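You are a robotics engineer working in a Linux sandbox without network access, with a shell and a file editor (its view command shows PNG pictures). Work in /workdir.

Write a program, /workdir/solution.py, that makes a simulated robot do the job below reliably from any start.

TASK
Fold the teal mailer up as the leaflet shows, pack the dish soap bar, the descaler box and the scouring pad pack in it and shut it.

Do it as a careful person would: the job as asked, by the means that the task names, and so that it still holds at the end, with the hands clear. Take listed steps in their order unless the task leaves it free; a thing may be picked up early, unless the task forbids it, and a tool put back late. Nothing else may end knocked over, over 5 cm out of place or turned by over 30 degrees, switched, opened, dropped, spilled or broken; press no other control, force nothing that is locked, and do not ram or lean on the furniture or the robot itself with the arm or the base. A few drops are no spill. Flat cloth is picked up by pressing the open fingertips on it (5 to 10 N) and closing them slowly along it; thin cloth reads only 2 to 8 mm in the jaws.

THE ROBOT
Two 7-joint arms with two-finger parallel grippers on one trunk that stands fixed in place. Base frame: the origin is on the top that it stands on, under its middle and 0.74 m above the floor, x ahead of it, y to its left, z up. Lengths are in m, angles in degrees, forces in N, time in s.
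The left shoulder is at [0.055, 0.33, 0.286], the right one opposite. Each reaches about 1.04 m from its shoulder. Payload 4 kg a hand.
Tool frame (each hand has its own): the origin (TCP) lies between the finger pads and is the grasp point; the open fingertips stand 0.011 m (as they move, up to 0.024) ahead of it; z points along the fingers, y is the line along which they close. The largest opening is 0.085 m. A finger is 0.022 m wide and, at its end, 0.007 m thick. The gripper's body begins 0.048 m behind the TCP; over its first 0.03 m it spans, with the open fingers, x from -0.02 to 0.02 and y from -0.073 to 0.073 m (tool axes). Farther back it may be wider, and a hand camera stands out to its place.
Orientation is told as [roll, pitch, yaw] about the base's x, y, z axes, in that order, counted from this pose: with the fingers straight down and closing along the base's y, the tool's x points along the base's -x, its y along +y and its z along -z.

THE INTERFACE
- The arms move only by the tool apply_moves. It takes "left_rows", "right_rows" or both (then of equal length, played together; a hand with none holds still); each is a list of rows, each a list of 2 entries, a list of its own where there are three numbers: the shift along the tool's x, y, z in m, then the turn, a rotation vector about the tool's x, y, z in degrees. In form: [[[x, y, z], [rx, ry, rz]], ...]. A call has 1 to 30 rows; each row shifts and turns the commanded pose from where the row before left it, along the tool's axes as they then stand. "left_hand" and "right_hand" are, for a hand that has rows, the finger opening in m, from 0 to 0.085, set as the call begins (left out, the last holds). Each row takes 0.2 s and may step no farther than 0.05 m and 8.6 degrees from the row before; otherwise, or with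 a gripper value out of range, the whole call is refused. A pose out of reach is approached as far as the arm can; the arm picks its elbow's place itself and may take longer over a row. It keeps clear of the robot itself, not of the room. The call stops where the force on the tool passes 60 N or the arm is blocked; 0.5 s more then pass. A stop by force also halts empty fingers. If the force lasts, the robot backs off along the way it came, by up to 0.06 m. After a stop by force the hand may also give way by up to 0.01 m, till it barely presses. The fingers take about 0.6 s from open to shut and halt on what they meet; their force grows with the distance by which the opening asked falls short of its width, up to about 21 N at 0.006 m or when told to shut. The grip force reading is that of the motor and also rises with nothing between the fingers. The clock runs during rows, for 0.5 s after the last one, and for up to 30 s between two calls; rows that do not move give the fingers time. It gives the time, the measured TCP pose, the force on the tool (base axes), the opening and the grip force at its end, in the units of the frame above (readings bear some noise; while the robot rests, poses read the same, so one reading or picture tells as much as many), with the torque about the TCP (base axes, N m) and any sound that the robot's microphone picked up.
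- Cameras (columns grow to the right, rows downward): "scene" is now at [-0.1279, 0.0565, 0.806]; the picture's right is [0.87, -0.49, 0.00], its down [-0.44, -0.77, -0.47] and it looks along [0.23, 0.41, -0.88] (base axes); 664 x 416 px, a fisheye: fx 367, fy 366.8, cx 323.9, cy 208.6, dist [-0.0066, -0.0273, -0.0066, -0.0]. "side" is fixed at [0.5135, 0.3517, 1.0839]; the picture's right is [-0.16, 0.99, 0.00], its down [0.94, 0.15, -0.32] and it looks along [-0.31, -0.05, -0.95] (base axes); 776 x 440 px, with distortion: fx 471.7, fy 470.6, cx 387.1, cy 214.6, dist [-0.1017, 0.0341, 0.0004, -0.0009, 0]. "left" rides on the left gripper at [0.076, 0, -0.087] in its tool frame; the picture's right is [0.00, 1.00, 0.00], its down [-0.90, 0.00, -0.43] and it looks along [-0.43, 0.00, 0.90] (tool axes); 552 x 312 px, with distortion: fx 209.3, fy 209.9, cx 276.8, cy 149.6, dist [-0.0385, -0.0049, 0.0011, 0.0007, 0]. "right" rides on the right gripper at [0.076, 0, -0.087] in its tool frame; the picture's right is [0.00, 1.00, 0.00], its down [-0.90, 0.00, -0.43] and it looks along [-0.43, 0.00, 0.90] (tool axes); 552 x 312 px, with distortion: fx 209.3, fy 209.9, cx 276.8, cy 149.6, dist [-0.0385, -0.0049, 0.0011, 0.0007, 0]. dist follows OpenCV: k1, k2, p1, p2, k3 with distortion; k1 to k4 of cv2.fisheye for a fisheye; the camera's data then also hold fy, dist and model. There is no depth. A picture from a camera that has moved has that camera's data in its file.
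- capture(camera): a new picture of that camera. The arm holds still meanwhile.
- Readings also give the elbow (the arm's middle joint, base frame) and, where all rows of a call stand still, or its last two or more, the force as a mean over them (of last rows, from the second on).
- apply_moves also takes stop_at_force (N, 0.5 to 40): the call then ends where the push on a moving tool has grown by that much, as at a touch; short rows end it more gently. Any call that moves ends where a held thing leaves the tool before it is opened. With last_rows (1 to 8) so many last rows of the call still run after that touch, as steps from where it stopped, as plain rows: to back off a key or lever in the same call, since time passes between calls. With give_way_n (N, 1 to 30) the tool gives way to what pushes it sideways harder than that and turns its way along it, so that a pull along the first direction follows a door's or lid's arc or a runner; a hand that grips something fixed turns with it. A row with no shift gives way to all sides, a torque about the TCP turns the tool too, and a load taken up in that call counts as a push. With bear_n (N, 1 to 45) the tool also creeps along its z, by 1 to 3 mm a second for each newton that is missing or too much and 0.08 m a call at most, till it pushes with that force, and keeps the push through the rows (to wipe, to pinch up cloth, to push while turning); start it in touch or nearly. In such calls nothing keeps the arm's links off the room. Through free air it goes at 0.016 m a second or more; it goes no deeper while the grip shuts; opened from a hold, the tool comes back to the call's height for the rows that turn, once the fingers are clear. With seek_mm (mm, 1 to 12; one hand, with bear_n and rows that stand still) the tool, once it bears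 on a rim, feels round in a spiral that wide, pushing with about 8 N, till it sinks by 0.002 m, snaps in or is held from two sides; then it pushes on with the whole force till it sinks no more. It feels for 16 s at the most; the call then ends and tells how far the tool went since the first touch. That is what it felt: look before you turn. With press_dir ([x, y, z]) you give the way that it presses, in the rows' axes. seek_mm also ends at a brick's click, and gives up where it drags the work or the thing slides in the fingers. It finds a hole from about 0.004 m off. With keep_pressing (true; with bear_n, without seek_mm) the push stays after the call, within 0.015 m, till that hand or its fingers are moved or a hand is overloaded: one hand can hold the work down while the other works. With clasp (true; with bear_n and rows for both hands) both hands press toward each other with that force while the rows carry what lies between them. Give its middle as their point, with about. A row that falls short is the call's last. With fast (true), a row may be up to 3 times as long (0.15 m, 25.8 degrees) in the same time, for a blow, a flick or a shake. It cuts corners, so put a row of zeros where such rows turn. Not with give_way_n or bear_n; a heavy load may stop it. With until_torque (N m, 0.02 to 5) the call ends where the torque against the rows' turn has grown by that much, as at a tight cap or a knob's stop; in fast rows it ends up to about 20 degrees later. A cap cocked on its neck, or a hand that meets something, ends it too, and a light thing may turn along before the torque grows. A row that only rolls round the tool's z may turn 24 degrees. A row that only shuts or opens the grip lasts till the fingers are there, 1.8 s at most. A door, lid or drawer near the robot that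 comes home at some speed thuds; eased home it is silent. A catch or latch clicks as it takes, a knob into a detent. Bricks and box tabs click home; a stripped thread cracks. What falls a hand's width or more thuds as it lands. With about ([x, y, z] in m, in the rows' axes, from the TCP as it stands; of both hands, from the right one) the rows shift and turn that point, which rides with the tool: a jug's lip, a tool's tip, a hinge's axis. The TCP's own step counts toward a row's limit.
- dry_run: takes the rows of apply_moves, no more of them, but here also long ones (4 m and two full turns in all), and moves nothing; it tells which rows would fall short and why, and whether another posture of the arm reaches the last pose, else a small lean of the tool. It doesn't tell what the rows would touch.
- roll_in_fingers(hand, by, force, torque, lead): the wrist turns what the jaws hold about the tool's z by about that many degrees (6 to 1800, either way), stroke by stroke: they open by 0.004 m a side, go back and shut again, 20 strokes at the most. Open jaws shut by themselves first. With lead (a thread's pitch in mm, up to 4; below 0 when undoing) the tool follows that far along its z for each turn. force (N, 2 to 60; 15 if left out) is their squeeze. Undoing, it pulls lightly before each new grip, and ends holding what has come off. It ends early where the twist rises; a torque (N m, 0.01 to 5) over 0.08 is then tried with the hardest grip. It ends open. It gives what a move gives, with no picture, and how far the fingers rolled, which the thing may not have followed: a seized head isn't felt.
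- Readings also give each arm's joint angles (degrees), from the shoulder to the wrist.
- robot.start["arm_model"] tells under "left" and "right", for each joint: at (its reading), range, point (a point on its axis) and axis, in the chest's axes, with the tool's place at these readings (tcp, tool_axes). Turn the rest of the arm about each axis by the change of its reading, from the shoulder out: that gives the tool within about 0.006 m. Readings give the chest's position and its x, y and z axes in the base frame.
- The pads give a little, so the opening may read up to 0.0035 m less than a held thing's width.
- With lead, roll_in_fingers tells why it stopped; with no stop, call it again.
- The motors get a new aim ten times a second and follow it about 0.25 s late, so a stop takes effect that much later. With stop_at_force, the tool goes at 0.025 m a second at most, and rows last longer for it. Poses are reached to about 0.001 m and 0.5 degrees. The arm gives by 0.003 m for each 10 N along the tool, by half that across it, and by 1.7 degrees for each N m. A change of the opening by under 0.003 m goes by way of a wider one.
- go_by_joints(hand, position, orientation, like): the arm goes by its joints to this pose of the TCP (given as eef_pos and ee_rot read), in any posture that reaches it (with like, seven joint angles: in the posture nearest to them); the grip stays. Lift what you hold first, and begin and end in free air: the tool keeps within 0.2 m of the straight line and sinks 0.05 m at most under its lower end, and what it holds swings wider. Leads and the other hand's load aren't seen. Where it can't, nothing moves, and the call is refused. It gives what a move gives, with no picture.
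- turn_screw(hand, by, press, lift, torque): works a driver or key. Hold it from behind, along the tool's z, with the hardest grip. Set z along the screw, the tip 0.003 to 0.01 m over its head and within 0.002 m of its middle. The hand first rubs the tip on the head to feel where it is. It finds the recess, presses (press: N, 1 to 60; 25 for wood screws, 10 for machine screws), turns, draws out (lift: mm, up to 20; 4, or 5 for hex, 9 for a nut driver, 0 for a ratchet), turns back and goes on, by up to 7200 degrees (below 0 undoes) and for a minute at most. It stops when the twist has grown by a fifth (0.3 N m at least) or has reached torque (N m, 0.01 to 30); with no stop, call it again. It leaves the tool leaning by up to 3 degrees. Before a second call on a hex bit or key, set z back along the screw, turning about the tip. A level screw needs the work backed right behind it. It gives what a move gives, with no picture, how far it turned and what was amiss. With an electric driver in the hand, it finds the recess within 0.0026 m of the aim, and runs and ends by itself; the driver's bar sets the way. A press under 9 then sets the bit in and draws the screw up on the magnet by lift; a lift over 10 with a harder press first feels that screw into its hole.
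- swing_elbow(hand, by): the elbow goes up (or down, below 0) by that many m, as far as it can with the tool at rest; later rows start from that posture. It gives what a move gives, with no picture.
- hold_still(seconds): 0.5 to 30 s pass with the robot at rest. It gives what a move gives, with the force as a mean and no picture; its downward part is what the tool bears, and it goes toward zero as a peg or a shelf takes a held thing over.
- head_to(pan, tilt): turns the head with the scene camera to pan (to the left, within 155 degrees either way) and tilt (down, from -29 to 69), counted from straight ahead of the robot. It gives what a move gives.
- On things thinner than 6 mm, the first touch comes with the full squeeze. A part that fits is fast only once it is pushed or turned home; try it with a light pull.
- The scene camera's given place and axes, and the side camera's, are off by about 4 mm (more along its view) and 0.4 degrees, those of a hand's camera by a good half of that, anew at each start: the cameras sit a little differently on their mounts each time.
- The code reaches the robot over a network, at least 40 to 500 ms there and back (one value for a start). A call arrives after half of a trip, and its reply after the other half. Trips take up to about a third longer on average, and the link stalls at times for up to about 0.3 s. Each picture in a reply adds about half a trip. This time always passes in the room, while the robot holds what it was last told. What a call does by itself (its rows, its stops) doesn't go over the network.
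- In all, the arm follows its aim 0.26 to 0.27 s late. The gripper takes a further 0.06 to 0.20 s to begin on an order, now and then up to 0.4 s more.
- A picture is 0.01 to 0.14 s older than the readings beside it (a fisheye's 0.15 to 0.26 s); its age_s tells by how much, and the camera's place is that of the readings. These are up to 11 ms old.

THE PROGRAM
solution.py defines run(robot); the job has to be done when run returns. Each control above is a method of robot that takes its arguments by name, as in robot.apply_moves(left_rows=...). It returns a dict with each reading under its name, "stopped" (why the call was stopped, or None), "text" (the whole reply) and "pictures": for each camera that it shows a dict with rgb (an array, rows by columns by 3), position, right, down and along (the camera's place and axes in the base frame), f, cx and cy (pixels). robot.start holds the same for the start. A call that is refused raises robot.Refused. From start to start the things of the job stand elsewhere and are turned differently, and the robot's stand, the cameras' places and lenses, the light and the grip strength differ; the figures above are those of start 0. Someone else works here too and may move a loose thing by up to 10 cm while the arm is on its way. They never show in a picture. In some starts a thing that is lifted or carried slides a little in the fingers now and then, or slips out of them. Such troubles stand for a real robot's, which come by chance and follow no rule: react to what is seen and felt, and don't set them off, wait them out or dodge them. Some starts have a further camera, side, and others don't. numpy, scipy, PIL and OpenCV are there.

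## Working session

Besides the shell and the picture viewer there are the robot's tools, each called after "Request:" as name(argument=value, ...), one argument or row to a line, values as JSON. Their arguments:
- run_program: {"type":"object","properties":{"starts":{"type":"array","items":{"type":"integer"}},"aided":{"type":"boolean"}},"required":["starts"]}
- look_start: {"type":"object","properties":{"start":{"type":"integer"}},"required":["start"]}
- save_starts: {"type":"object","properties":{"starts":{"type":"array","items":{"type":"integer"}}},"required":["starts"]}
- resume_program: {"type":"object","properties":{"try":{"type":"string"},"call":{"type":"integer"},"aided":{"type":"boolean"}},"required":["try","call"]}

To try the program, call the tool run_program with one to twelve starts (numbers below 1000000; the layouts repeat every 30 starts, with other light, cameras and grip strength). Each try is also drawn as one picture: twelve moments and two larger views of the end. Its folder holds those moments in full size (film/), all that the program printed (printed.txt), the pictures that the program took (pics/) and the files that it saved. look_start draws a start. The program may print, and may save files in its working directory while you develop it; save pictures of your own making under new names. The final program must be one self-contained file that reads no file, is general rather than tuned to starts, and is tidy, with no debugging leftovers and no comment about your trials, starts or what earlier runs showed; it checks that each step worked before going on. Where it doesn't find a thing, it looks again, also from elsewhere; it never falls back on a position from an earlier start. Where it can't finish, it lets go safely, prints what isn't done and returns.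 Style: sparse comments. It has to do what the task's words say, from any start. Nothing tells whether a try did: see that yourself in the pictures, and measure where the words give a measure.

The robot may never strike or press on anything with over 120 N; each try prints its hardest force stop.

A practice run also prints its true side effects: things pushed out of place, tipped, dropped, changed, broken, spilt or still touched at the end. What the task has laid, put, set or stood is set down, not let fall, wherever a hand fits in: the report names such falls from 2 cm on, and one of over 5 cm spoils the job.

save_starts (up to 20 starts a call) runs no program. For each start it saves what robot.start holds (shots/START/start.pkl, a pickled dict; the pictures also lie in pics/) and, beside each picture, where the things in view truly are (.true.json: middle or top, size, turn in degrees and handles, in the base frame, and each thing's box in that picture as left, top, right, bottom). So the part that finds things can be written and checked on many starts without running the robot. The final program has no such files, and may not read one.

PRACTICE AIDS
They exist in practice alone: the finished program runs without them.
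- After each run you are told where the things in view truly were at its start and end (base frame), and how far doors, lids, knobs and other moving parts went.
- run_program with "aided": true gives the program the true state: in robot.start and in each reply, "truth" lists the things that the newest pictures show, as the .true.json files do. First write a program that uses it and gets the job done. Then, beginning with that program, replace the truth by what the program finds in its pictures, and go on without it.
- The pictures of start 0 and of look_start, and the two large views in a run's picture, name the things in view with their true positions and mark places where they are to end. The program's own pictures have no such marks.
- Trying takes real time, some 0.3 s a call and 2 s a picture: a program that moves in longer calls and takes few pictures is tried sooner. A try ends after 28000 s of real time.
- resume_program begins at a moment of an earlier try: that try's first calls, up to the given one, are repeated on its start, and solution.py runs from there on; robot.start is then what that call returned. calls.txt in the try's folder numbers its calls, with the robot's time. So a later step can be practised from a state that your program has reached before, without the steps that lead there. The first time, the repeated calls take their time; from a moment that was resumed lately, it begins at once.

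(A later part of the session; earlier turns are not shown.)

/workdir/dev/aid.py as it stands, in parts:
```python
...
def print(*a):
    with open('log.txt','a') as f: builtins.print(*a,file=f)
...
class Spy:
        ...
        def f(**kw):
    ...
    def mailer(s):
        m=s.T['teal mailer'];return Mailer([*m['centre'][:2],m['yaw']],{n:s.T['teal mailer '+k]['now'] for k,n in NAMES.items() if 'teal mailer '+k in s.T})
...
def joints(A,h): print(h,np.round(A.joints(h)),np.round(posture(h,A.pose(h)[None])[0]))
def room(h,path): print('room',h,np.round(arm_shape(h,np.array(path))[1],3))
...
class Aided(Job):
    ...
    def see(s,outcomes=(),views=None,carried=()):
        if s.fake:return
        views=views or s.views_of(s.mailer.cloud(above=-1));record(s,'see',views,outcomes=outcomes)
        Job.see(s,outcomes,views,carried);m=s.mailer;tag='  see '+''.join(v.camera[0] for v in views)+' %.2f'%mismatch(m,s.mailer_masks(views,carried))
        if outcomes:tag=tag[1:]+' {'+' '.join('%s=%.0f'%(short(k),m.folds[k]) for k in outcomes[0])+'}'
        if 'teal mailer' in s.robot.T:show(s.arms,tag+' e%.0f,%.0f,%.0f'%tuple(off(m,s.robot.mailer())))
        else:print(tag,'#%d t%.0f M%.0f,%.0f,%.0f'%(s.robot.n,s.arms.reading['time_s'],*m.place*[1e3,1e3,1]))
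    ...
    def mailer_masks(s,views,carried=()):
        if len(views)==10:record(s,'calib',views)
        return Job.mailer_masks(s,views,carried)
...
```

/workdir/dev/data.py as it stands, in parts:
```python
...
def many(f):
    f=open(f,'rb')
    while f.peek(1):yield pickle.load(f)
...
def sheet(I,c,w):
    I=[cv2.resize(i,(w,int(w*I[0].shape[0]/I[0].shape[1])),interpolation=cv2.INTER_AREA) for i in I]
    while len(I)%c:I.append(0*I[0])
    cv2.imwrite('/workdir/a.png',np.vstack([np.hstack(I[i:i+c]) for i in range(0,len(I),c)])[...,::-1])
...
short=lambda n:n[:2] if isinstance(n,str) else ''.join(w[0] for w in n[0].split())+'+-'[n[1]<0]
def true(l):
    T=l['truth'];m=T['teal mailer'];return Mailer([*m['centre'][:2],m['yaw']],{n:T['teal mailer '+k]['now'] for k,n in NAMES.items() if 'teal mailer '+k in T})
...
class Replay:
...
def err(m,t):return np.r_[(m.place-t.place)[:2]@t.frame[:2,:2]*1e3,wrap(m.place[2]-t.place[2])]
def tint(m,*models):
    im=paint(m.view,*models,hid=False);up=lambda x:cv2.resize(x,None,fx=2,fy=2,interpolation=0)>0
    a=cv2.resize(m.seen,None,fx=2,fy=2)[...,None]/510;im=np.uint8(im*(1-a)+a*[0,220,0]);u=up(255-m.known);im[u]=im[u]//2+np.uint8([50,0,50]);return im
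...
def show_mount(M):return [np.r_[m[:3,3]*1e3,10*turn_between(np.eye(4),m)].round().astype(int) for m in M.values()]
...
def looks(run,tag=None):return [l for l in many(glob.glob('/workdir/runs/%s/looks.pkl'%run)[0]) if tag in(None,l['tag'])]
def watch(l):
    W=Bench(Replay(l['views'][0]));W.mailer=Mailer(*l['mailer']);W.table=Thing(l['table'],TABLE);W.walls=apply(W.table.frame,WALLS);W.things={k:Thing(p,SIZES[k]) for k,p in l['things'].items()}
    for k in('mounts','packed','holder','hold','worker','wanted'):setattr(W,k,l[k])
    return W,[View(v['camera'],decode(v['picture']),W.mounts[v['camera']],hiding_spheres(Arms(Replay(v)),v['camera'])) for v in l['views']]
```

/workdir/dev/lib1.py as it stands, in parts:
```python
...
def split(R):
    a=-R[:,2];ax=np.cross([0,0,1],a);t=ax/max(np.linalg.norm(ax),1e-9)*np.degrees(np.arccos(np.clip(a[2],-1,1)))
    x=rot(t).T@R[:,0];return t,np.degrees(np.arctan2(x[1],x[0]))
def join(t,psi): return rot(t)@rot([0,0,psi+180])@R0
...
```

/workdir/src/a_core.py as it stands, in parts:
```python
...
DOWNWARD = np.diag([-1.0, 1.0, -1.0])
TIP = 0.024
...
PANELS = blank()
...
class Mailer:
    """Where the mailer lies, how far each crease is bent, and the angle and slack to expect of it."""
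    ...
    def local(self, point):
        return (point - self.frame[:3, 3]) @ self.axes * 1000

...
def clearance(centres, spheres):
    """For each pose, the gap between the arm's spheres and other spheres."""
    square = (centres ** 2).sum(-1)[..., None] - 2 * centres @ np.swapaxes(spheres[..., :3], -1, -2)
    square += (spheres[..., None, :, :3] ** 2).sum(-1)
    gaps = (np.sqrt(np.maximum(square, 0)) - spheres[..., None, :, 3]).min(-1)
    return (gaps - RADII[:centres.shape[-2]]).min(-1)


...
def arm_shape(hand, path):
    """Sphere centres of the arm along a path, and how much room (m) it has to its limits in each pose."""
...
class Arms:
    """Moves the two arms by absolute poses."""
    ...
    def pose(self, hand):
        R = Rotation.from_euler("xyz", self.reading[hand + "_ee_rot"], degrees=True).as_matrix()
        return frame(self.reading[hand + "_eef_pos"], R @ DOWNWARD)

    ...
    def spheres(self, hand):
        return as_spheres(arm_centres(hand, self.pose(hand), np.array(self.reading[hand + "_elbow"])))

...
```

View /workdir/runs/071_start92/film.png

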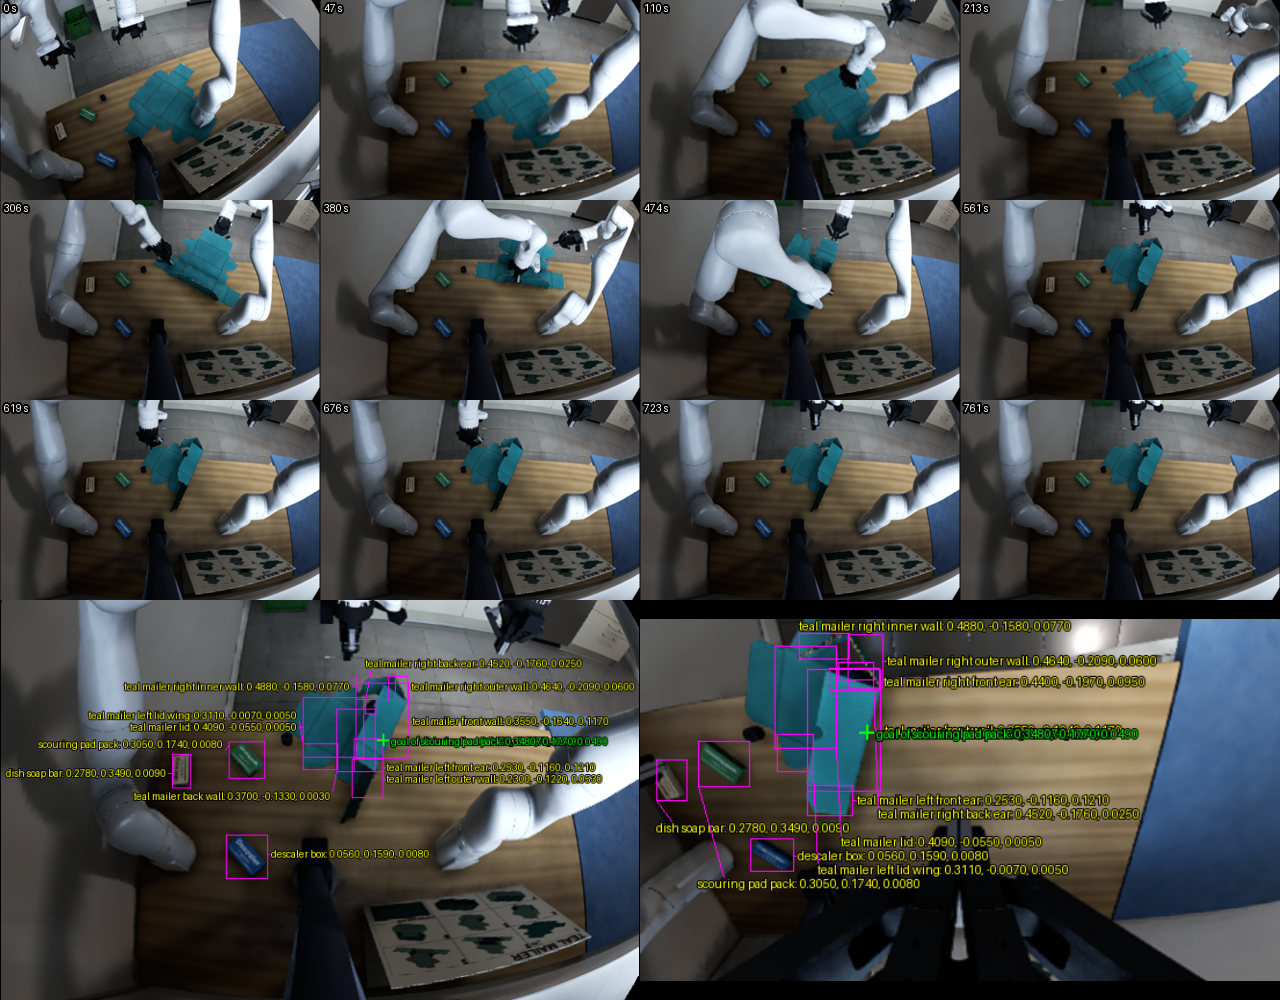

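```bash
cd /workdir; cat dev/rd.py | head -30; sed -n 312,334p runs/071_start92/calls.txt | cut -c1-140; ls runs/071_start92/pics | sed -n '1,400p' | awk -F_ '$1>=310 && $1<=333' | tr '\n' ' '
```

```text
# dev/rd.py START l|r a b : fingertip in the mailer frame (as of the nearest earlier look) for calls a..b of the newest run of that start
import sys;sys.path.insert(0,'/workdir/dev');a=sys.argv[1:];sys.argv=['x']
from fake import *
d=sorted(glob.glob('/workdir/runs/*_start'+a[0]))[-1]
h={'l':'left','r':'right'}[a[1]];R=many(d+'/readings.pkl');L=many(d+'/looks.pkl')
for r in R:
    if not float(a[2])<=r['time_s']<=float(a[3]):continue
    t=[l for l in L if l['reading']['time_s']<=r['time_s']][-1]['truth']['teal mailer'];M=Mailer([*t['centre'][:2],t['yaw']])
    Q=Rotation.from_euler('xyz',r[h+'_ee_rot'],degrees=True).as_matrix()@DOWNWARD
    print(round(r['time_s']),*np.round(M.local(r[h+'_eef_pos']+Q[:,2]*TIP),1),'| g',round(r[h+'_gripper_width']*1000,1),'F',*np.round(r[h+'_wrist_force']@M.axes,1),(r['stopped'] or '')[11:18])
312 512.1 s capture
313 512.2 s capture
314 512.3 s capture
315 516.4 s apply_moves
316 518.2 s apply_moves
317 520.2 s apply_moves
318 521.6 s apply_moves
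319 522.4 s apply_moves
320 524.5 s go_by_joints
321 525.5 s apply_moves
322 525.6 s capture
323 527.4 s apply_moves
324 529.5 s go_by_joints
325 531.6 s go_by_joints
326 533.7 s go_by_joints
327 535.7 s go_by_joints
328 538.0 s go_by_joints
329 538.9 s apply_moves
330 539.0 s capture
331 539.1 s capture
332 539.1 s capture
333 543.9 s apply_moves
334 545.8 s go_by_joints
310_left.json 310_left.png 311_right.json 311_right.png 315_right.json 315_right.png 319_scene.json 319_scene.png 322_scene.json 322_scene.png 325_right.json 325_right.png 327_right.json 327_right.png 331_scene.json 331_scene.png 332_left.json 332_left.png 333_right.json 333_right.png 
```

```bash
cd /workdir; cat dev/data.py | cut -c1-260
```

```text
import sys,glob,pickle,cv2,numpy as np
def many(f):
    f=open(f,'rb')
    while f.peek(1):yield pickle.load(f)
def decode(p):
    p=dict(p);p['rgb']=cv2.imdecode(p['rgb'],1) if p['rgb'].ndim<3 else p['rgb'];return p
RUNS=sorted(glob.glob('/workdir/runs/06[126]_*/looks.pkl'))
def sheet(I,c,w):
    I=[cv2.resize(i,(w,int(w*I[0].shape[0]/I[0].shape[1])),interpolation=cv2.INTER_AREA) for i in I]
    while len(I)%c:I.append(0*I[0])
    cv2.imwrite('/workdir/a.png',np.vstack([np.hstack(I[i:i+c]) for i in range(0,len(I),c)])[...,::-1])
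import types
G={};exec(compile(''.join(open(f).read() for f in sorted(glob.glob('/workdir/src/*.py'))),'src','exec'),G);globals().update({k:v for k,v in G.items() if k[:2]!='__'})
np.set_printoptions(suppress=True,legacy='1.25',linewidth=170)
NAMES={'front wall':'front','back wall':'back','lid':'lid','tuck flap':'tuck'}
for s_,w_ in((1,'right'),(-1,'left')):
    for a_,b_ in(('front ear',)*2,('back ear',)*2,('lid wing','wing'),('outer wall','side'),('wall top','top'),('inner wall','inner')): NAMES[w_+' '+a_]=(b_,s_)
short=lambda n:n[:2] if isinstance(n,str) else ''.join(w[0] for w in n[0].split())+'+-'[n[1]<0]
def true(l):
    T=l['truth'];m=T['teal mailer'];return Mailer([*m['centre'][:2],m['yaw']],{n:T['teal mailer '+k]['now'] for k,n in NAMES.items() if 'teal mailer '+k in T})
def things(l):return {k.replace('union ',''):Thing([*t['centre'][:2],t.get('yaw',0)],t['size']) for k,t in l['truth'].items() if (k in GOODS or k=='union nut') and k not in l['packed']}
class Replay:
    class Refused(Exception):pass
    def __init__(s,l):s.l=l;s.start=l['reading']
    def capture(s,camera):return dict(s.start,pictures={camera:decode(s.l['pics'][camera])})
def views(l,M={}):
    A=Arms(Replay(l));return {c:View(c,decode(p),M.get(c,np.eye(4)),hiding_spheres(A,c)) for c,p in l['pics'].items()}
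def paint(v,*things,hid=True):
    im=(255*(v.picture['rgb']/255.)**.6).astype(np.uint8);im=cv2.resize(im,None,fx=2,fy=2)
    if hid:cv2.drawContours(im,[2*c for c in cv2.findContours(v.hidden.astype(np.uint8),1,1)[0]],-1,(255,0,255),1)
    for t,c in zip(things,[(255,255,0),(255,0,0)]+[(0,255,0)]*9):cv2.polylines(im,list(np.round(16*(2*v.project(t.faces(v.eye))+.5)).astype(np.int32)),True,c,1,16,4)
    return im
def table_of(l):
    n=things(l)['nut'].place[:2];d=unit([1,-1 if min(abs(n[0]-x) for x in(.31,.36,.41))>.002 else 0]);t=np.array([-d[1],d[0]])
    return Thing([*(n-d*.275-t*.235),heading(d)],TABLE)
def err(m,t):return np.r_[(m.place-t.place)[:2]@t.frame[:2,:2]*1e3,wrap(m.place[2]-t.place[2])]
def tint(m,*models):
    im=paint(m.view,*models,hid=False);up=lambda x:cv2.resize(x,None,fx=2,fy=2,interpolation=0)>0
    a=cv2.resize(m.seen,None,fx=2,fy=2)[...,None]/510;im=np.uint8(im*(1-a)+a*[0,220,0]);u=up(255-m.known);im[u]=im[u]//2+np.uint8([50,0,50]);return im
def cov(l):return np.vstack([t.faces(0) for t in things(l).values()])
def show_mount(M):return [np.r_[m[:3,3]*1e3,10*turn_between(np.eye(4),m)].round().astype(int) for m in M.values()]
def crop(im,v,p,r=60):
    x,y=(2*v.project(np.array(p,float))).round().astype(int).clip(0,[im.shape[1],im.shape[0]]);return np.pad(im,((r,r),(r,r),(0,0)))[y:y+2*r,x:x+2*r]
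def looks(run,tag=None):return [l for l in many(glob.glob('/workdir/runs/%s/looks.pkl'%run)[0]) if tag in(None,l['tag'])]
def watch(l):
    W=Bench(Replay(l['views'][0]));W.mailer=Mailer(*l['mailer']);W.table=Thing(l['table'],TABLE);W.walls=apply(W.table.frame,WALLS);W.things={k:Thing(p,SIZES[k]) for k,p in l['things'].items()}
    for k in('mounts','packed','holder','hold','worker','wanted'):setattr(W,k,l[k])
    return W,[View(v['camera'],decode(v['picture']),W.mounts[v['camera']],hiding_spheres(Arms(Replay(v)),v['camera'])) for v in l['views']]
```

```bash
cd /workdir; export OMP_NUM_THREADS=1 OPENBLAS_NUM_THREADS=1; cat > dev/rd.py <<'E'
# dev/rd.py START l|r a b : fingertip in the mailer frame (as of the nearest earlier look) for times a..b of the newest run of that start
import sys;sys.path.insert(0,'/workdir/dev');a=sys.argv[1:]
from data import *
d=sorted(glob.glob('/workdir/runs/*_start'+a[0]))[-1]
h={'l':'left','r':'right'}[a[1]];R=many(d+'/readings.pkl');L=[(l['views'][0]['reading']['time_s'],true(l) if l['truth'] else Mailer(*l['mailer'])) for l in many(d+'/looks.pkl')]
for r in R:
    if not float(a[2])<=r['time_s']<=float(a[3]):continue
    M=[m for t,m in L if t<=max(r['time_s'],L[0][0])][-1]
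    Q=Rotation.from_euler('xyz',r[h+'_ee_rot'],degrees=True).as_matrix()@DOWNWARD
    print(round(r['time_s']),*np.round(M.local(r[h+'_eef_pos']+Q[:,2]*TIP),1),'| g',round(r[h+'_gripper_width']*1000,1),'F',*np.round(r[h+'_wrist_force']@M.axes,1),(r['stopped'] or '')[11:18])
E
python3 dev/rd.py 92 l 505 540
cat > dev/pp.py <<'E'
# dev/pp.py START cols n1 n2 ... : sheet of the program's pictures (by number) ; f<k> for film frames
import sys;sys.path.insert(0,'/workdir/dev');a=sys.argv[1:]
from data import *
d=sorted(glob.glob('/workdir/runs/*_start'+a[0]))[-1]
F=[f for n in a[2:] for f in sorted(glob.glob(d+'/pics/%03d_*.png'%int(n)))]
print([f.split('/')[-1] for f in F]);sheet([(255*(cv2.imread(f)[...,::-1]/255.)**.7).astype(np.uint8) for f in F],int(a[1]),1300//int(a[1]))
E
python3 dev/pp.py 92 3 310 311 315 319 322 325
```

```text
506 -17.3 -117.2 91.8 | g 40.0 F 0.3 -0.3 0.5 
507 -14.4 -74.3 136.0 | g 40.0 F -0.4 -0.1 0.6 
508 -32.1 -37.9 176.6 | g 40.0 F -0.9 -0.5 -0.1 
509 -32.6 -38.4 176.5 | g 0.1 F -0.5 -0.7 0.2 
511 -16.9 -25.7 223.2 | g 0.1 F 0.7 -1.0 0.2 
512 -87.8 37.1 222.9 | g 0.1 F 0.9 0.7 0.7 
516 -156.3 60.8 54.8 | g 74.9 F 0.7 0.2 -0.5 
518 -118.9 51.0 10.5 | g 74.9 F 0.2 0.1 -0.4 
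520 -119.1 50.8 11.5 | g 0.0 F -0.3 -0.3 0.3 
522 -177.8 51.5 81.6 | g 0.0 F -0.6 0.4 -0.3 
522 -177.4 51.8 81.2 | g 0.0 F -0.0 -0.1 0.5 
524 -177.4 51.8 81.2 | g 0.0 F 0.1 0.1 -0.6 
526 -177.4 51.8 81.3 | g 0.0 F -0.4 0.4 0.5 
527 -127.4 57.7 204.7 | g 0.0 F 0.1 0.6 0.9 
530 -95.0 54.3 227.5 | g 0.0 F -0.8 0.0 0.2 
532 -93.8 20.6 245.2 | g 0.0 F 0.4 0.2 -1.1 
534 -109.2 -54.5 283.5 | g 0.0 F -0.6 -0.6 -0.5 
536 -49.2 -16.8 286.9 | g 0.0 F 0.1 0.7 0.7 
538 -1.3 29.9 289.7 | g 0.0 F 1.0 0.7 -0.4 
539 -10.6 12.9 289.8 | g 0.0 F -0.0 0.4 0.3 
['310_left.png', '311_right.png', '315_right.png', '319_scene.png', '322_scene.png', '325_right.png']
```

View /workdir/a.png

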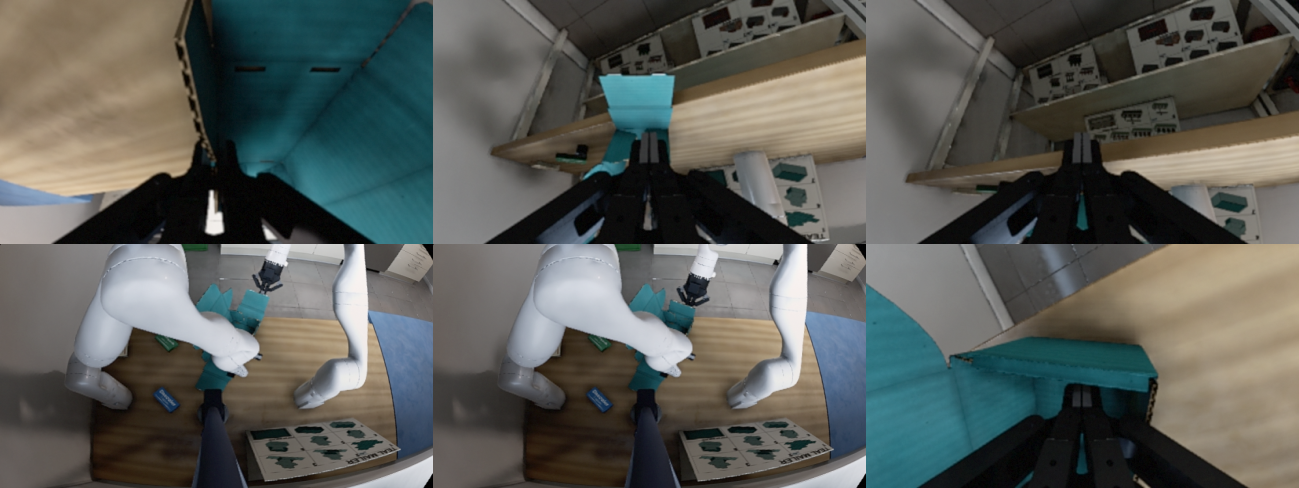

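```bash
cd /workdir; export OMP_NUM_THREADS=1 OPENBLAS_NUM_THREADS=1; ls runs/071_start92/pics | grep png | awk -F_ '$1>=335 && $1<=385' | tr '\n' ' '; cat runs/071_start92/pics/333_right.json | cut -c1-600
```

```text
344_scene.png 345_left.png 346_right.png 354_left.png 362_scene.png 363_left.png 364_right.png 371_scene.png 372_left.png 373_right.png 375_left.png 380_scene.png 381_left.png 382_right.png {"position": [0.3942, -0.1758, 0.3832], "right": [-0.0047, -0.9517, -0.307], "down": [-0.9044, -0.127, 0.4074], "along": [-0.4268, 0.2795, -0.8601], "f": 209.3, "cx": 276.8, "cy": 149.6, "fy": 209.9, "dist": [-0.0385, -0.0049, 0.0011, 0.0007, 0], "model": "radial", "age_s": 0.049}
```

```bash
cd /workdir; export OMP_NUM_THREADS=1 OPENBLAS_NUM_THREADS=1; python3 dev/pp.py 92 3 344 345 346 354 362 363
```

```text
['344_scene.png', '345_left.png', '346_right.png', '354_left.png', '362_scene.png', '363_left.png']
```

View /workdir/a.png

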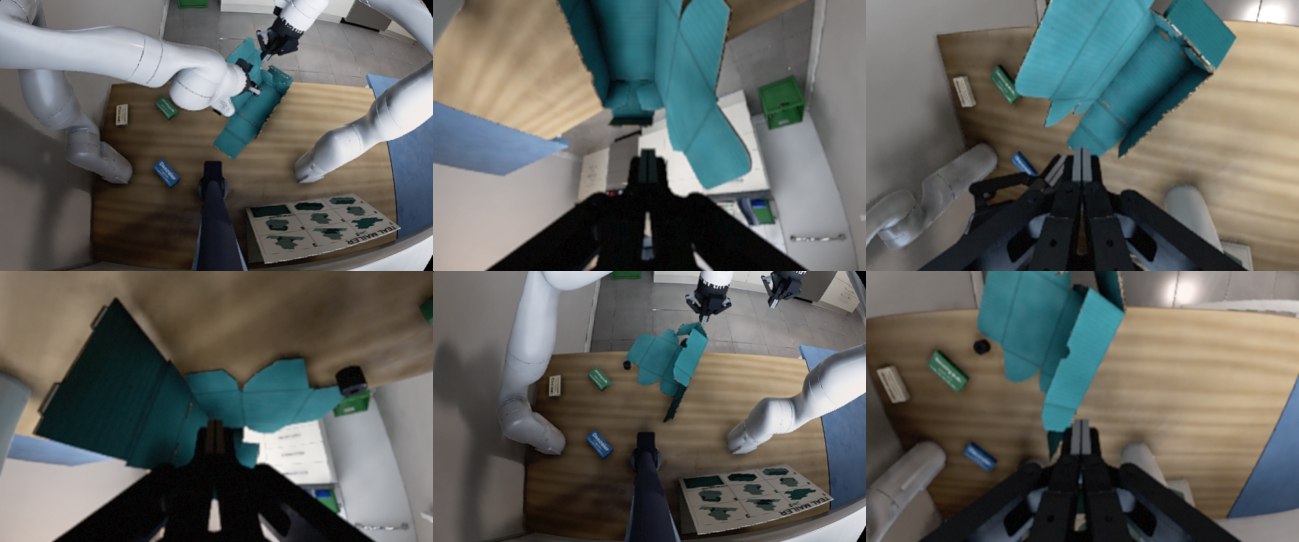

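```bash
cd /workdir; export OMP_NUM_THREADS=1 OPENBLAS_NUM_THREADS=1; python3 dev/rd.py 97 l 355 378; cat > /tmp/t.py <<'E'
import sys;sys.path.insert(0,'/workdir/dev')
from data import *
for s in (97,102):
  for r in many('/workdir/runs/071_start%d/readings.pkl'%s):
    if 'would meet' in r['text']:
        A=Arms(Replay(dict(reading=r)));c,room=arm_shape('left',A.pose('left')[None])
        print(r['time_s'],np.round(A.joints('left')),np.round(A.joints('right')),room.round(3),clearance(A.spheres('left')[:,:3],A.spheres('right')).round(3),A.spheres('left')[13].round(3),r['left_elbow'],r['right_elbow']);break
E
python3 /tmp/t.py
```

```text
358 -245.6 7.3 89.8 | g 0.0 F 0.1 -0.2 0.6 
360 -257.9 9.8 92.8 | g 0.0 F -0.7 0.2 -0.6 
363 -225.3 43.2 137.3 | g 0.0 F 0.3 -0.5 -0.3 
364 -220.4 39.0 136.7 | g 0.0 F -0.4 0.3 0.0 
368 -73.1 -62.9 89.3 | g 74.9 F -0.5 -0.2 0.2 
369 -68.1 -63.3 80.4 | g 74.9 F 0.6 0.1 0.0 
371 -226.0 41.8 128.4 | g 74.9 F -0.2 0.4 0.3 
372 -225.3 41.4 128.5 | g 74.9 F -0.7 0.1 0.1 
372 -225.3 41.4 128.4 | g 74.9 F -0.3 -0.2 0.3 
373 -225.3 41.4 128.5 | g 74.9 F -0.4 0.4 0.3 
374 -223.8 57.5 131.9 | g 74.9 F 0.3 -0.6 -0.3 
376 -223.7 57.5 131.6 | g 0.0 F -0.7 0.4 -0.3 
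368.6 [ 82.  53.  -3.  69.  26.  36. -46.] [  6. -17.  -0. 102.  -0.  95.  -0.] [-0.031] 0.054 [ 0.131 -0.268  0.376  0.047] [0.1142, 0.0006, 0.5409] [-0.0613, -0.3233, 0.6881]
412.2 [ 83.  56.   3.  61.  13.  37. -32.] [ 58.  11.  -2. 101.   0.  68.  -1.] [-0.029] 0.029 [ 0.149 -0.293  0.372  0.047] [0.1088, -0.0193, 0.5178] [0.0974, -0.4021, 0.6972]
```

```bash
cd /workdir; cat > dev/cf <<'E'
#!/bin/bash
# compact log of the newest run of each start
for s in "$@"; do d=$(ls -d /workdir/runs/*_start$s | tail -1); echo "## $s"; grep -v '^  see\|^ see\|^set_up\|^carry\|^drag\|^==\| #[0-9]* t\|^held\|^[0-9]*$\|^table\|^found\|click\|^[a-z0-9. ]* [0-9.]*$' $d/log.txt | cut -c1-150 | uniq -c | tail -n ${N:-14}; tail -n1 $d/log.txt | cut -c1-100; done
E
chmod +x dev/cf; dev/cf 96 100 104; grep '^ see\|^found\|^held\|^aside' runs/071_start104/log.txt | cut -d'#' -f1 | tr '\n' ';' | cut -c1-2500
```

```text
## 96
      1    >> stopped in row 1 (right hand): the held thing left the tool; the commanded pose is now the measured one
      1 DONE 1481.3
DONE 1481.3
## 100
      3    REFUSED go_by_joints it found no way there; nothing moved [ 26.   5. -23. 125. -12.  97. -16.]
      1 packing the dish soap bar: the fingers did not get hold of the dish soap bar
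      1 DONE 1374.7
DONE 1374.7
## 104
      3    REFUSED go_by_joints it found no way there; nothing moved [ 91. -14.  -8. 140. -21.  80.  97.]
      1 lost nut
      1    >> left hand out of reach, approached as far as the arm can: row 8 (row 8: joint 6 at its end (1 is at the shoulder); short by 0.018 m and 0.0 degr
      1 raising the back wall: the left arm fell short of its aim
      1    >> left hand out of reach, approached as far as the arm can: row 8 (row 8: joint 6 at its end (1 is at the shoulder); short by 0.01 m and 0.0 degre
      1 raising the back wall: the left arm fell short of its aim
      1    >> stopped in row 3 (left hand): the held thing left the tool; the commanded pose is now the measured one
      2    REFUSED go_by_joints it found no way there; nothing moved [ 69. -52.   3.  78. -30.  90.  18.]
      1    REFUSED go_by_joints it found no way there; nothing moved [ 23. -28. -27.  77. -37.  96.  20.]
      1    >> right hand out of reach, approached as far as the arm can: row 1 (row 1: the arm would meet the other arm; short by 0.008 m and 2.0 degrees)
      1 locking a side: the right arm fell short of its aim
      1 rake l
      1    >> stopped in row 1 (right hand): the held thing left the tool; the commanded pose is now the measured one
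      1 DONE 2003.1
DONE 2003.1
found dis 503 380 134 e6;found des 462 180 28 e3;found sco 227 384 61 e5;found nut 446 76 170 e3;found nut 450 80 150 e5; see sr 0.02 {fr=85} e-1,-1,0 ; see slr 0.03 {ba=0 li=-2 tu=-0} e0,-1,0 ; see slr 0.03 {ba=0 li=-2 tu=2} e-0,-1,0 ; see sr 0.05 {ba=81 li=3 tu=-9} e-1,-0,-0 ; see sr 0.03 {be+=92 fe+=90} e1,1,0 ; see slr 0.03 {s+=53 t+=24 i+=59} e3,-3,2 ; see slr 0.04 {s+=50 t+=37 i+=72} e-3,-1,-0 ; see slr 0.04 {s+=50 t+=37 i+=74} e-3,-0,0 ; see sr 0.05 {s+=52 t+=46 i+=72} e1,3,0 ; see sr 0.05 {s+=53 t+=32 i+=60} e0,4,1 ; see slr 0.04 {s+=89 t+=80 i+=100} e-2,-1,-1 ; see sr 0.06 {be-=90 fe-=95} e-3,-2,-1 ; see slr 0.03 {s-=53 t-=32 i-=56} e-3,-1,0 ; see slr 0.04 {s-=94 t-=80 i-=100} e-4,-1,-0 ; see slr 0.03 {li=-53 tu=68} e-2,1,0 ; see slr 0.02 {w+=96} e-3,4,-1 ; see slr 0.04 {w-=91} e-1,4,-1 ;held 2.0 [ 2.9 -0.5  8.9];held -1.0 [1.7 0.2 8. ];aside sc 22 38 55;found sco 275 352 60 e3;held -0.5 [-0.7 -0.   7.8]; see slr 0.04 {li=91 tu=87} e3,-0,-1 ;
```

```bash
cd /workdir; export OMP_NUM_THREADS=1 OPENBLAS_NUM_THREADS=1; awk '/== raising the back/,/== folding the ears/' runs/071_start104/log.txt | cut -c1-170 | head -24; awk '/== locking/,/== folding the ears/' runs/071_start104/log.txt | cut -c1-150 | head -62
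```

```text
== raising the back wall
carry left 14 [  0.206  -0.08  199.257]
  see slr 0.02 e0,-1,1 #155 t298 L0.1,0.1,-0.2 R0.3,0.2,-0.0 M205,-154,79 
   >> left hand out of reach, approached as far as the arm can: row 8 (row 8: joint 6 at its end (1 is at the shoulder); short by 0.018 m and 0.0 degrees)
raising the back wall: the left arm fell short of its aim
 see slr 0.03 {ba=0 li=-2 tu=-0} e0,-1,0 #165 t311 L0.0,0.3,0.1 R-0.1,-0.1,0.1 M205,-154,79 
carry left 15 [  0.23   -0.082 195.589]
  see slr 0.02 e0,-2,1 #174 t322 L-0.2,-0.2,-0.1 R0.1,-0.1,0.0 M205,-154,79 
   >> left hand out of reach, approached as far as the arm can: row 8 (row 8: joint 6 at its end (1 is at the shoulder); short by 0.01 m and 0.0 degrees)
raising the back wall: the left arm fell short of its aim
 see slr 0.03 {ba=0 li=-2 tu=2} e-0,-1,0 #184 t335 L-0.1,0.1,0.3 R-0.1,0.1,-0.1 M205,-154,79 
carry left 14 [  0.206  -0.108 203.174]
  see slr 0.03 e-0,-1,0 #190 t344 L0.3,-0.0,0.1 R0.1,-0.1,0.0 M205,-154,79 
set_up r 206 -108 203 [1, 1] 0.018 (array([-168.,   10.,   22.]), array([-0.42,  0.42]), -174) 33.7 s
  see slr 0.03 e-3,2,0 #208 t379 L0.0,-0.1,-0.1 R0.1,-0.0,-0.0 M205,-110,-157 
  see sr 0.03 e-2,1,-0 #215 t392 L1.8,-7.2,29.9 R0.1,-0.3,0.4 M205,-110,-157 
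pulled #222 t412 L1.3,-5.6,30.7 R-0.8,5.4,-1.0 M204,-107,-158 ba=10 li=6 tu=-33 be-=-4 s-=-4 t-=3
  see sr 0.06 e-1,1,-0 #234 t433 L1.3,-4.7,30.5 R0.0,0.0,-0.2 M204,-107,-158 ba=74 li=1 tu=-8 be-=-1 s-=0 t-=0
over #238 t446 L1.0,-4.7,30.4 R0.6,6.3,8.6 M204,-107,-158 ba=146 be-=-21
 see sr 0.05 {ba=81 li=3 tu=-9} e-1,-0,-0 #245 t455 L1.0,-4.4,29.9 R-0.1,0.0,0.0 M204,-107,-158 ba=82 be+=-7 be-=-7
117
118
== folding the ears in
== locking a side
carry left 20 [  0.332   0.114 455.798]
set_up l 332 114 456 [0] 0.033 (array([-133.,   52.,   30.]), array([-0.64, -0.  ]), 180) 40.5 s
  see slr 0.06 e-3,-4,-1 #359 t679 L0.1,0.0,0.2 R0.1,-0.0,0.4 M331,113,96 fr=85
  see slr 0.03 e-7,-2,0 #372 t702 L0.1,-0.1,0.0 R-0.5,-0.7,14.8 M333,116,97 ba=90 be-=-2
g19.1 z10.6 #377 t718 L3.5,-0.3,5.8 R-2.0,-0.3,14.2 M334,115,97 fe+=90 be+=90 s+=90 t+=52 i+=120
g10.8 z10.7 #379 t721 L10.7,-1.8,5.9 R-3.1,-0.2,13.4 M334,114,97 t+=58
g10.5 z9.2 #380 t725 L11.4,-1.7,16.5 R-3.6,0.1,12.8 M334,114,97 t+=65 i+=114
g11.1 z8.2 #381 t727 L13.0,-1.9,31.4 R-3.6,0.1,13.0 M334,114,97 t+=69 i+=110
 see slr 0.04 {s+=50 t+=37 i+=72} e-3,-1,-0 #392 t739 L-0.1,0.0,0.0 R-2.2,-0.2,15.0 M334,115,97 fe+=88 be+=86 s+=51 t+=40 i+=72
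set_up l 336 112 457 [0] 0.03 (array([-133.,   52.,   30.]), array([-0.64, -0.  ]), 180) 2.7 s
  see slr 0.04 e1,-0,0 #403 t754 L-0.2,-0.1,-0.3 R0.0,0.5,0.2 M333,114,97 ba=83 be-=-4
  see slr 0.03 e-8,-0,0 #415 t775 L-0.1,-0.0,-0.2 R-0.8,-1.6,14.6 M333,116,99 ba=90 be-=-1
   >> stopped in row 3 (left hand): the held thing left the tool; the commanded pose is now the measured one
g19.3 z10.0 #421 t792 L6.2,-0.2,5.1 R-2.1,-0.5,14.9 M334,114,98 fe+=90 be+=90 s+=90 t+=61 i+=110
g10.3 z10.1 #423 t795 L12.0,-0.9,6.2 R-4.5,0.5,13.3 M334,113,98 i+=117
g10.6 z8.9 #424 t799 L12.7,-1.1,16.9 R-4.9,0.5,13.2 M334,113,98 t+=69 i+=110
 see slr 0.04 {s+=50 t+=37 i+=74} e-3,-0,0 #435 t810 L0.2,-0.1,0.1 R-3.8,-1.0,12.9 M335,114,98 fe+=88 be+=86 s+=51 t+=40 i+=72
carry left 43 [  0.289   0.065 638.248]
  see slr 0.03 e1,2,0 #451 t838 L-0.1,0.0,0.1 R0.1,0.1,-0.3 M332,116,99 ba=83 be+=83 be-=-4
set_up r 289 65 638 [1, 0] 0.019 (array([-45., -52.,  62.]), array([-0., -0.]), 180) 106.1 s
  see sr 0.03 e-1,4,1 #468 t892 L-0.1,-0.0,0.1 R-0.1,0.5,-0.0 M290,65,-82 fr=90 ba=74
  see sr 0.04 e0,4,1 #480 t917 L0.0,0.0,0.3 R-0.0,-0.2,-0.5 M290,65,-82 ba=78
g17.8 z10.4 #485 t932 L0.5,-0.2,0.2 R-1.1,-0.9,5.6 M290,64,-82 fe+=90 be+=90 s+=90 t+=53 i+=121
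g10.8 z10.2 #487 t935 L1.2,-0.2,0.6 R-1.5,-0.6,6.0 M290,65,-82 t+=57
g10.2 z9.7 #488 t938 L1.7,-0.0,0.6 R-0.2,-4.2,16.7 M290,65,-82 
g10.1 z9.2 #489 t941 L1.8,0.4,0.6 R1.7,-7.8,29.8 M290,65,-82 t+=60 i+=119
g10.3 z8.7 #490 t944 L1.7,0.5,0.8 R2.9,-9.8,40.7 M290,65,-82 t+=63 i+=116
 see sr 0.05 {s+=52 t+=46 i+=72} e1,3,0 #501 t960 L-0.3,-0.1,0.3 R-0.1,0.0,-0.1 M290,65,-82 fe+=88 be+=83 s+=52 t+=39 i+=72
carry left 26 [  0.161  -0.178 725.745]
  see slr 0.02 e-1,2,0 #519 t998 L0.1,-0.0,0.1 R-0.2,-0.0,-0.0 M290,65,-82 fr=85
set_up l 161 -178 726 [0] 0.044 (array([-133.,   52.,   30.]), array([-0.64, -0.  ]), 180) 117.2 s
   REFUSED go_by_joints it found no way there; nothing moved [ 69. -52.   3.  78. -30.  90.  18.]
   REFUSED go_by_joints it found no way there; nothing moved [ 69. -52.   3.  78. -30.  90.  18.]
   REFUSED go_by_joints it found no way there; nothing moved [ 23. -28. -27.  77. -37.  96.  20.]
   >> right hand out of reach, approached as far as the arm can: row 1 (row 1: the arm would meet the other arm; short by 0.008 m and 2.0 degrees)
locking a side: the right arm fell short of its aim
 see sr 0.05 {s+=53 t+=32 i+=60} e0,4,1 #548 t1076 L0.2,0.1,-0.2 R-0.1,0.0,0.3 M166,-176,5 ba=74
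set_up l 166 -172 726 [0] 0.043 (array([-135.,   52.,   29.]), array([-0.71, -0.  ]), 180) 1.7 s
  see sr 0.04 e0,1,1 #556 t1091 L0.1,0.0,0.1 R-0.3,-0.2,-0.1 M166,-176,5 
  see slr 0.06 e-3,-0,0 #567 t1110 L-0.1,-0.5,0.2 R-2.9,-1.3,14.8 M169,-172,8 ba=90 be+=86 s+=49 be-=-2
g17.9 z8.8 #572 t1125 L-0.3,1.1,5.2 R-1.9,-0.6,14.8 M169,-172,8 be+=90 s+=90 t+=71 i+=103
g10.0 z8.8 #574 t1128 L2.0,0.3,5.9 R-1.9,-0.5,15.0 M169,-172,8 fe+=90 i+=110
   >> heard: click, click
g9.4 z7.3 #575 t1132 L1.3,1.8,16.9 R-1.9,-0.6,14.6 M169,-172,8 t+=80 i+=100
 see slr 0.04 {s+=89 t+=80 i+=100} e-2,-1,-1 #586 t1145 L-0.1,0.3,-0.2 R-2.0,-0.6,14.6 M169,-172,8 
== folding the ears in
== locking a side
carry left 10 [  0.272  -0.078 906.069]
  see slr 0.03 e-2,2,1 #701 t1362 L0.1,0.1,0.3 R-0.2,-0.2,-0.2 M194,-127,138 
set_up r 272 -78 906 [0, 0] 0.036 (array([ 45., -52.,  62.]), array([-0., -0.]), 0) 57.9 s
  see slr 0.03 e-3,-1,1 #716 t1392 L-0.1,0.1,0.4 R-0.0,-0.3,0.0 M270,-77,-174 
  see slr 0.02 e-4,3,-1 #729 t1415 L-0.3,0.0,0.2 R0.3,0.1,0.4 M270,-77,-174 t-=56
g20.4 z20.1 #734 t1431 L-7.3,0.4,0.4 R7.9,-0.0,7.2 M275,-77,-173 fe-=89 t-=80 i-=90
   >> heard: click, click
g10.2 z19.3 #736 t1434 L-4.2,-0.2,0.2 R3.4,-0.2,5.2 M273,-77,-174 i-=100
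 see slr 0.04 {s-=94 t-=80 i-=100} e-4,-1,-0 #747 t1448 L0.4,0.3,0.8 R0.2,0.1,-0.2 M270,-78,-174 
== creasing the tuck
set_up r 274 -77 906 [1] 0.083 (array([ 45., -52.,  62.]), array([-0., -0.]), 0) 1.3 s
  see slr 0.03 e-3,-1,-0 #755 t1461 L0.1,-0.0,0.6 R-0.0,-0.1,-0.2 M270,-77,-174 
 see slr 0.03 {li=-53 tu=68} e-2,1,0 #772 t1493 L0.2,0.1,0.1 R0.5,-0.0,0.2 M270,-77,-174 ba=85 li=-56 tu=71 t+=78
== folding a wing in
```

```bash
cd /workdir; export OMP_NUM_THREADS=1 OPENBLAS_NUM_THREADS=1; cat > dev/es.py <<'E'
# pose errors by step from aided logs
import sys,glob,re,numpy as np,collections
np.set_printoptions(suppress=True,legacy='1.25',linewidth=170)
E=collections.defaultdict(list)
for f in sorted(sum((glob.glob('/workdir/runs/%s_*/log.txt'%r) for r in sys.argv[1:]),[])):
    step='start'
    for l in open(f):
        if l[:2]=='==':step=l[3:18].strip()
        m=re.search(r'see (\w+) ([\d.]+).* e(-?\d+),(-?\d+),(-?\d+) #(\d+)',l)
        if 'tilt7' in l and 'see' in l:break
        if m:E[step].append([int(x) for x in m.groups()[2:]]+[int(f.split('start')[1].split('/')[0])])
for k,v in E.items():
    v=np.array(v);e=v[:,:3];n=np.hypot(e[:,0],e[:,1])
    print('%-16s'%k,len(v),'mean',e.mean(0).round(1),'sd',e.std(0).round(1),'worst',*['%d#%d:%d,%d,%d'%(r[4],r[3],*r[:3]) for r in v[np.argsort(-n)[:3]]])
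E
python3 dev/es.py 071
cat > /tmp/t.py <<'E'
import sys;sys.path.insert(0,'/workdir/dev')
from data import *
I=[]
for l in looks('071_start104','see'):
    if l['n'] in(372,415):
        W,V=watch(l);W.see(l['outcomes'],V);t=true(l);print(err(W.mailer,t).round(1),' '.join('%s %.0f/%.0f'%(short(k),W.mailer.folds[k],t.folds[k]) for k in PANELS if abs(W.mailer.folds[k]-t.folds[k])>2))
        I+=[tint(m,W.mailer,t) for m in W.mailer_masks(V)]
print(show_mount(W.mounts));sheet(I[:3],2,800)
E
python3 /tmp/t.py
```

```text
start            25 mean [ 0.6 -4.   0.3] sd [4.3 5.  0.5] worst 92#58:-11,-11,1 92#21:-11,-11,1 104#57:-1,-13,0
raising the fro  40 mean [ 0.6 -1.   0.1] sd [1.2 1.  0.3] worst 102#109:3,-3,0 102#118:3,-3,0 102#99:3,-3,0
raising the bac  34 mean [-0.1 -0.1  0. ] sd [1.4 1.4 0.4] worst 102#161:3,-4,0 102#207:-3,4,0 104#208:-3,2,0
folding the ear  57 mean [-0.5  0.4 -0.1] sd [1.4 1.3 0.4] worst 104#617:-3,-3,-1 104#280:4,1,-1 100#435:3,2,-1
rolling a side   21 mean [-0.3 -1.   0.1] sd [1.7 2.  0.9] worst 104#337:3,-3,2 100#280:-1,-4,-1 104#652:-4,1,0
locking a side   34 mean [-1.4  0.3  0.1] sd [2.4 2.1 0.7] worst 104#415:-8,0,0 104#372:-7,-2,0 96#313:-5,-1,0
creasing the tu  6 mean [-0.5  0.2 -0.3] sd [2.  1.7 0.9] worst 96#517:-2,3,-1 104#755:-3,-1,0 100#559:2,1,1
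folding a wing   20 mean [-1.   2.  -0.2] sd [1.7 2.  0.4] worst 96#532:2,6,-1 104#790:-1,5,0 104#812:-3,4,-1
packing the dis  7 mean [-0.7  2.7 -0.3] sd [1.  1.7 0.5] worst 104#900:-2,6,-1 104#885:-1,4,-1 96#651:-1,3,0
packing the des  7 mean [ 0.1  3.1 -0.1] sd [0.8 1.6 0.3] worst 104#919:-1,5,-1 104#933:0,5,0 96#691:0,4,0
packing the sco  7 mean [0.6 2.6 0.1] sd [1.5 1.8 0.3] worst 104#974:3,5,0 104#989:2,5,0 104#951:1,3,0
shutting the li  9 mean [0.6 1.  0.1] sd [1.3 2.4 0.7] worst 104#1001:-1,7,0 104#1043:3,0,-1 104#1023:2,1,1
[-6.9 -2.1  0.4] fr 82/84 be+ 92/82 s+ 44/50 fe- 0/-12
[-7.8 -0.3  0.3] fr 82/84 li -6/1 tu -6/-9 be+ 92/86 s+ 45/51 t+ 33/39 fe- 0/-12
[array([ 1,  8,  0, -2, -2,  3]), array([ 3,  2,  5,  2,  1, -1]), array([ 0,  2, -5, -1, -1,  0])]
```

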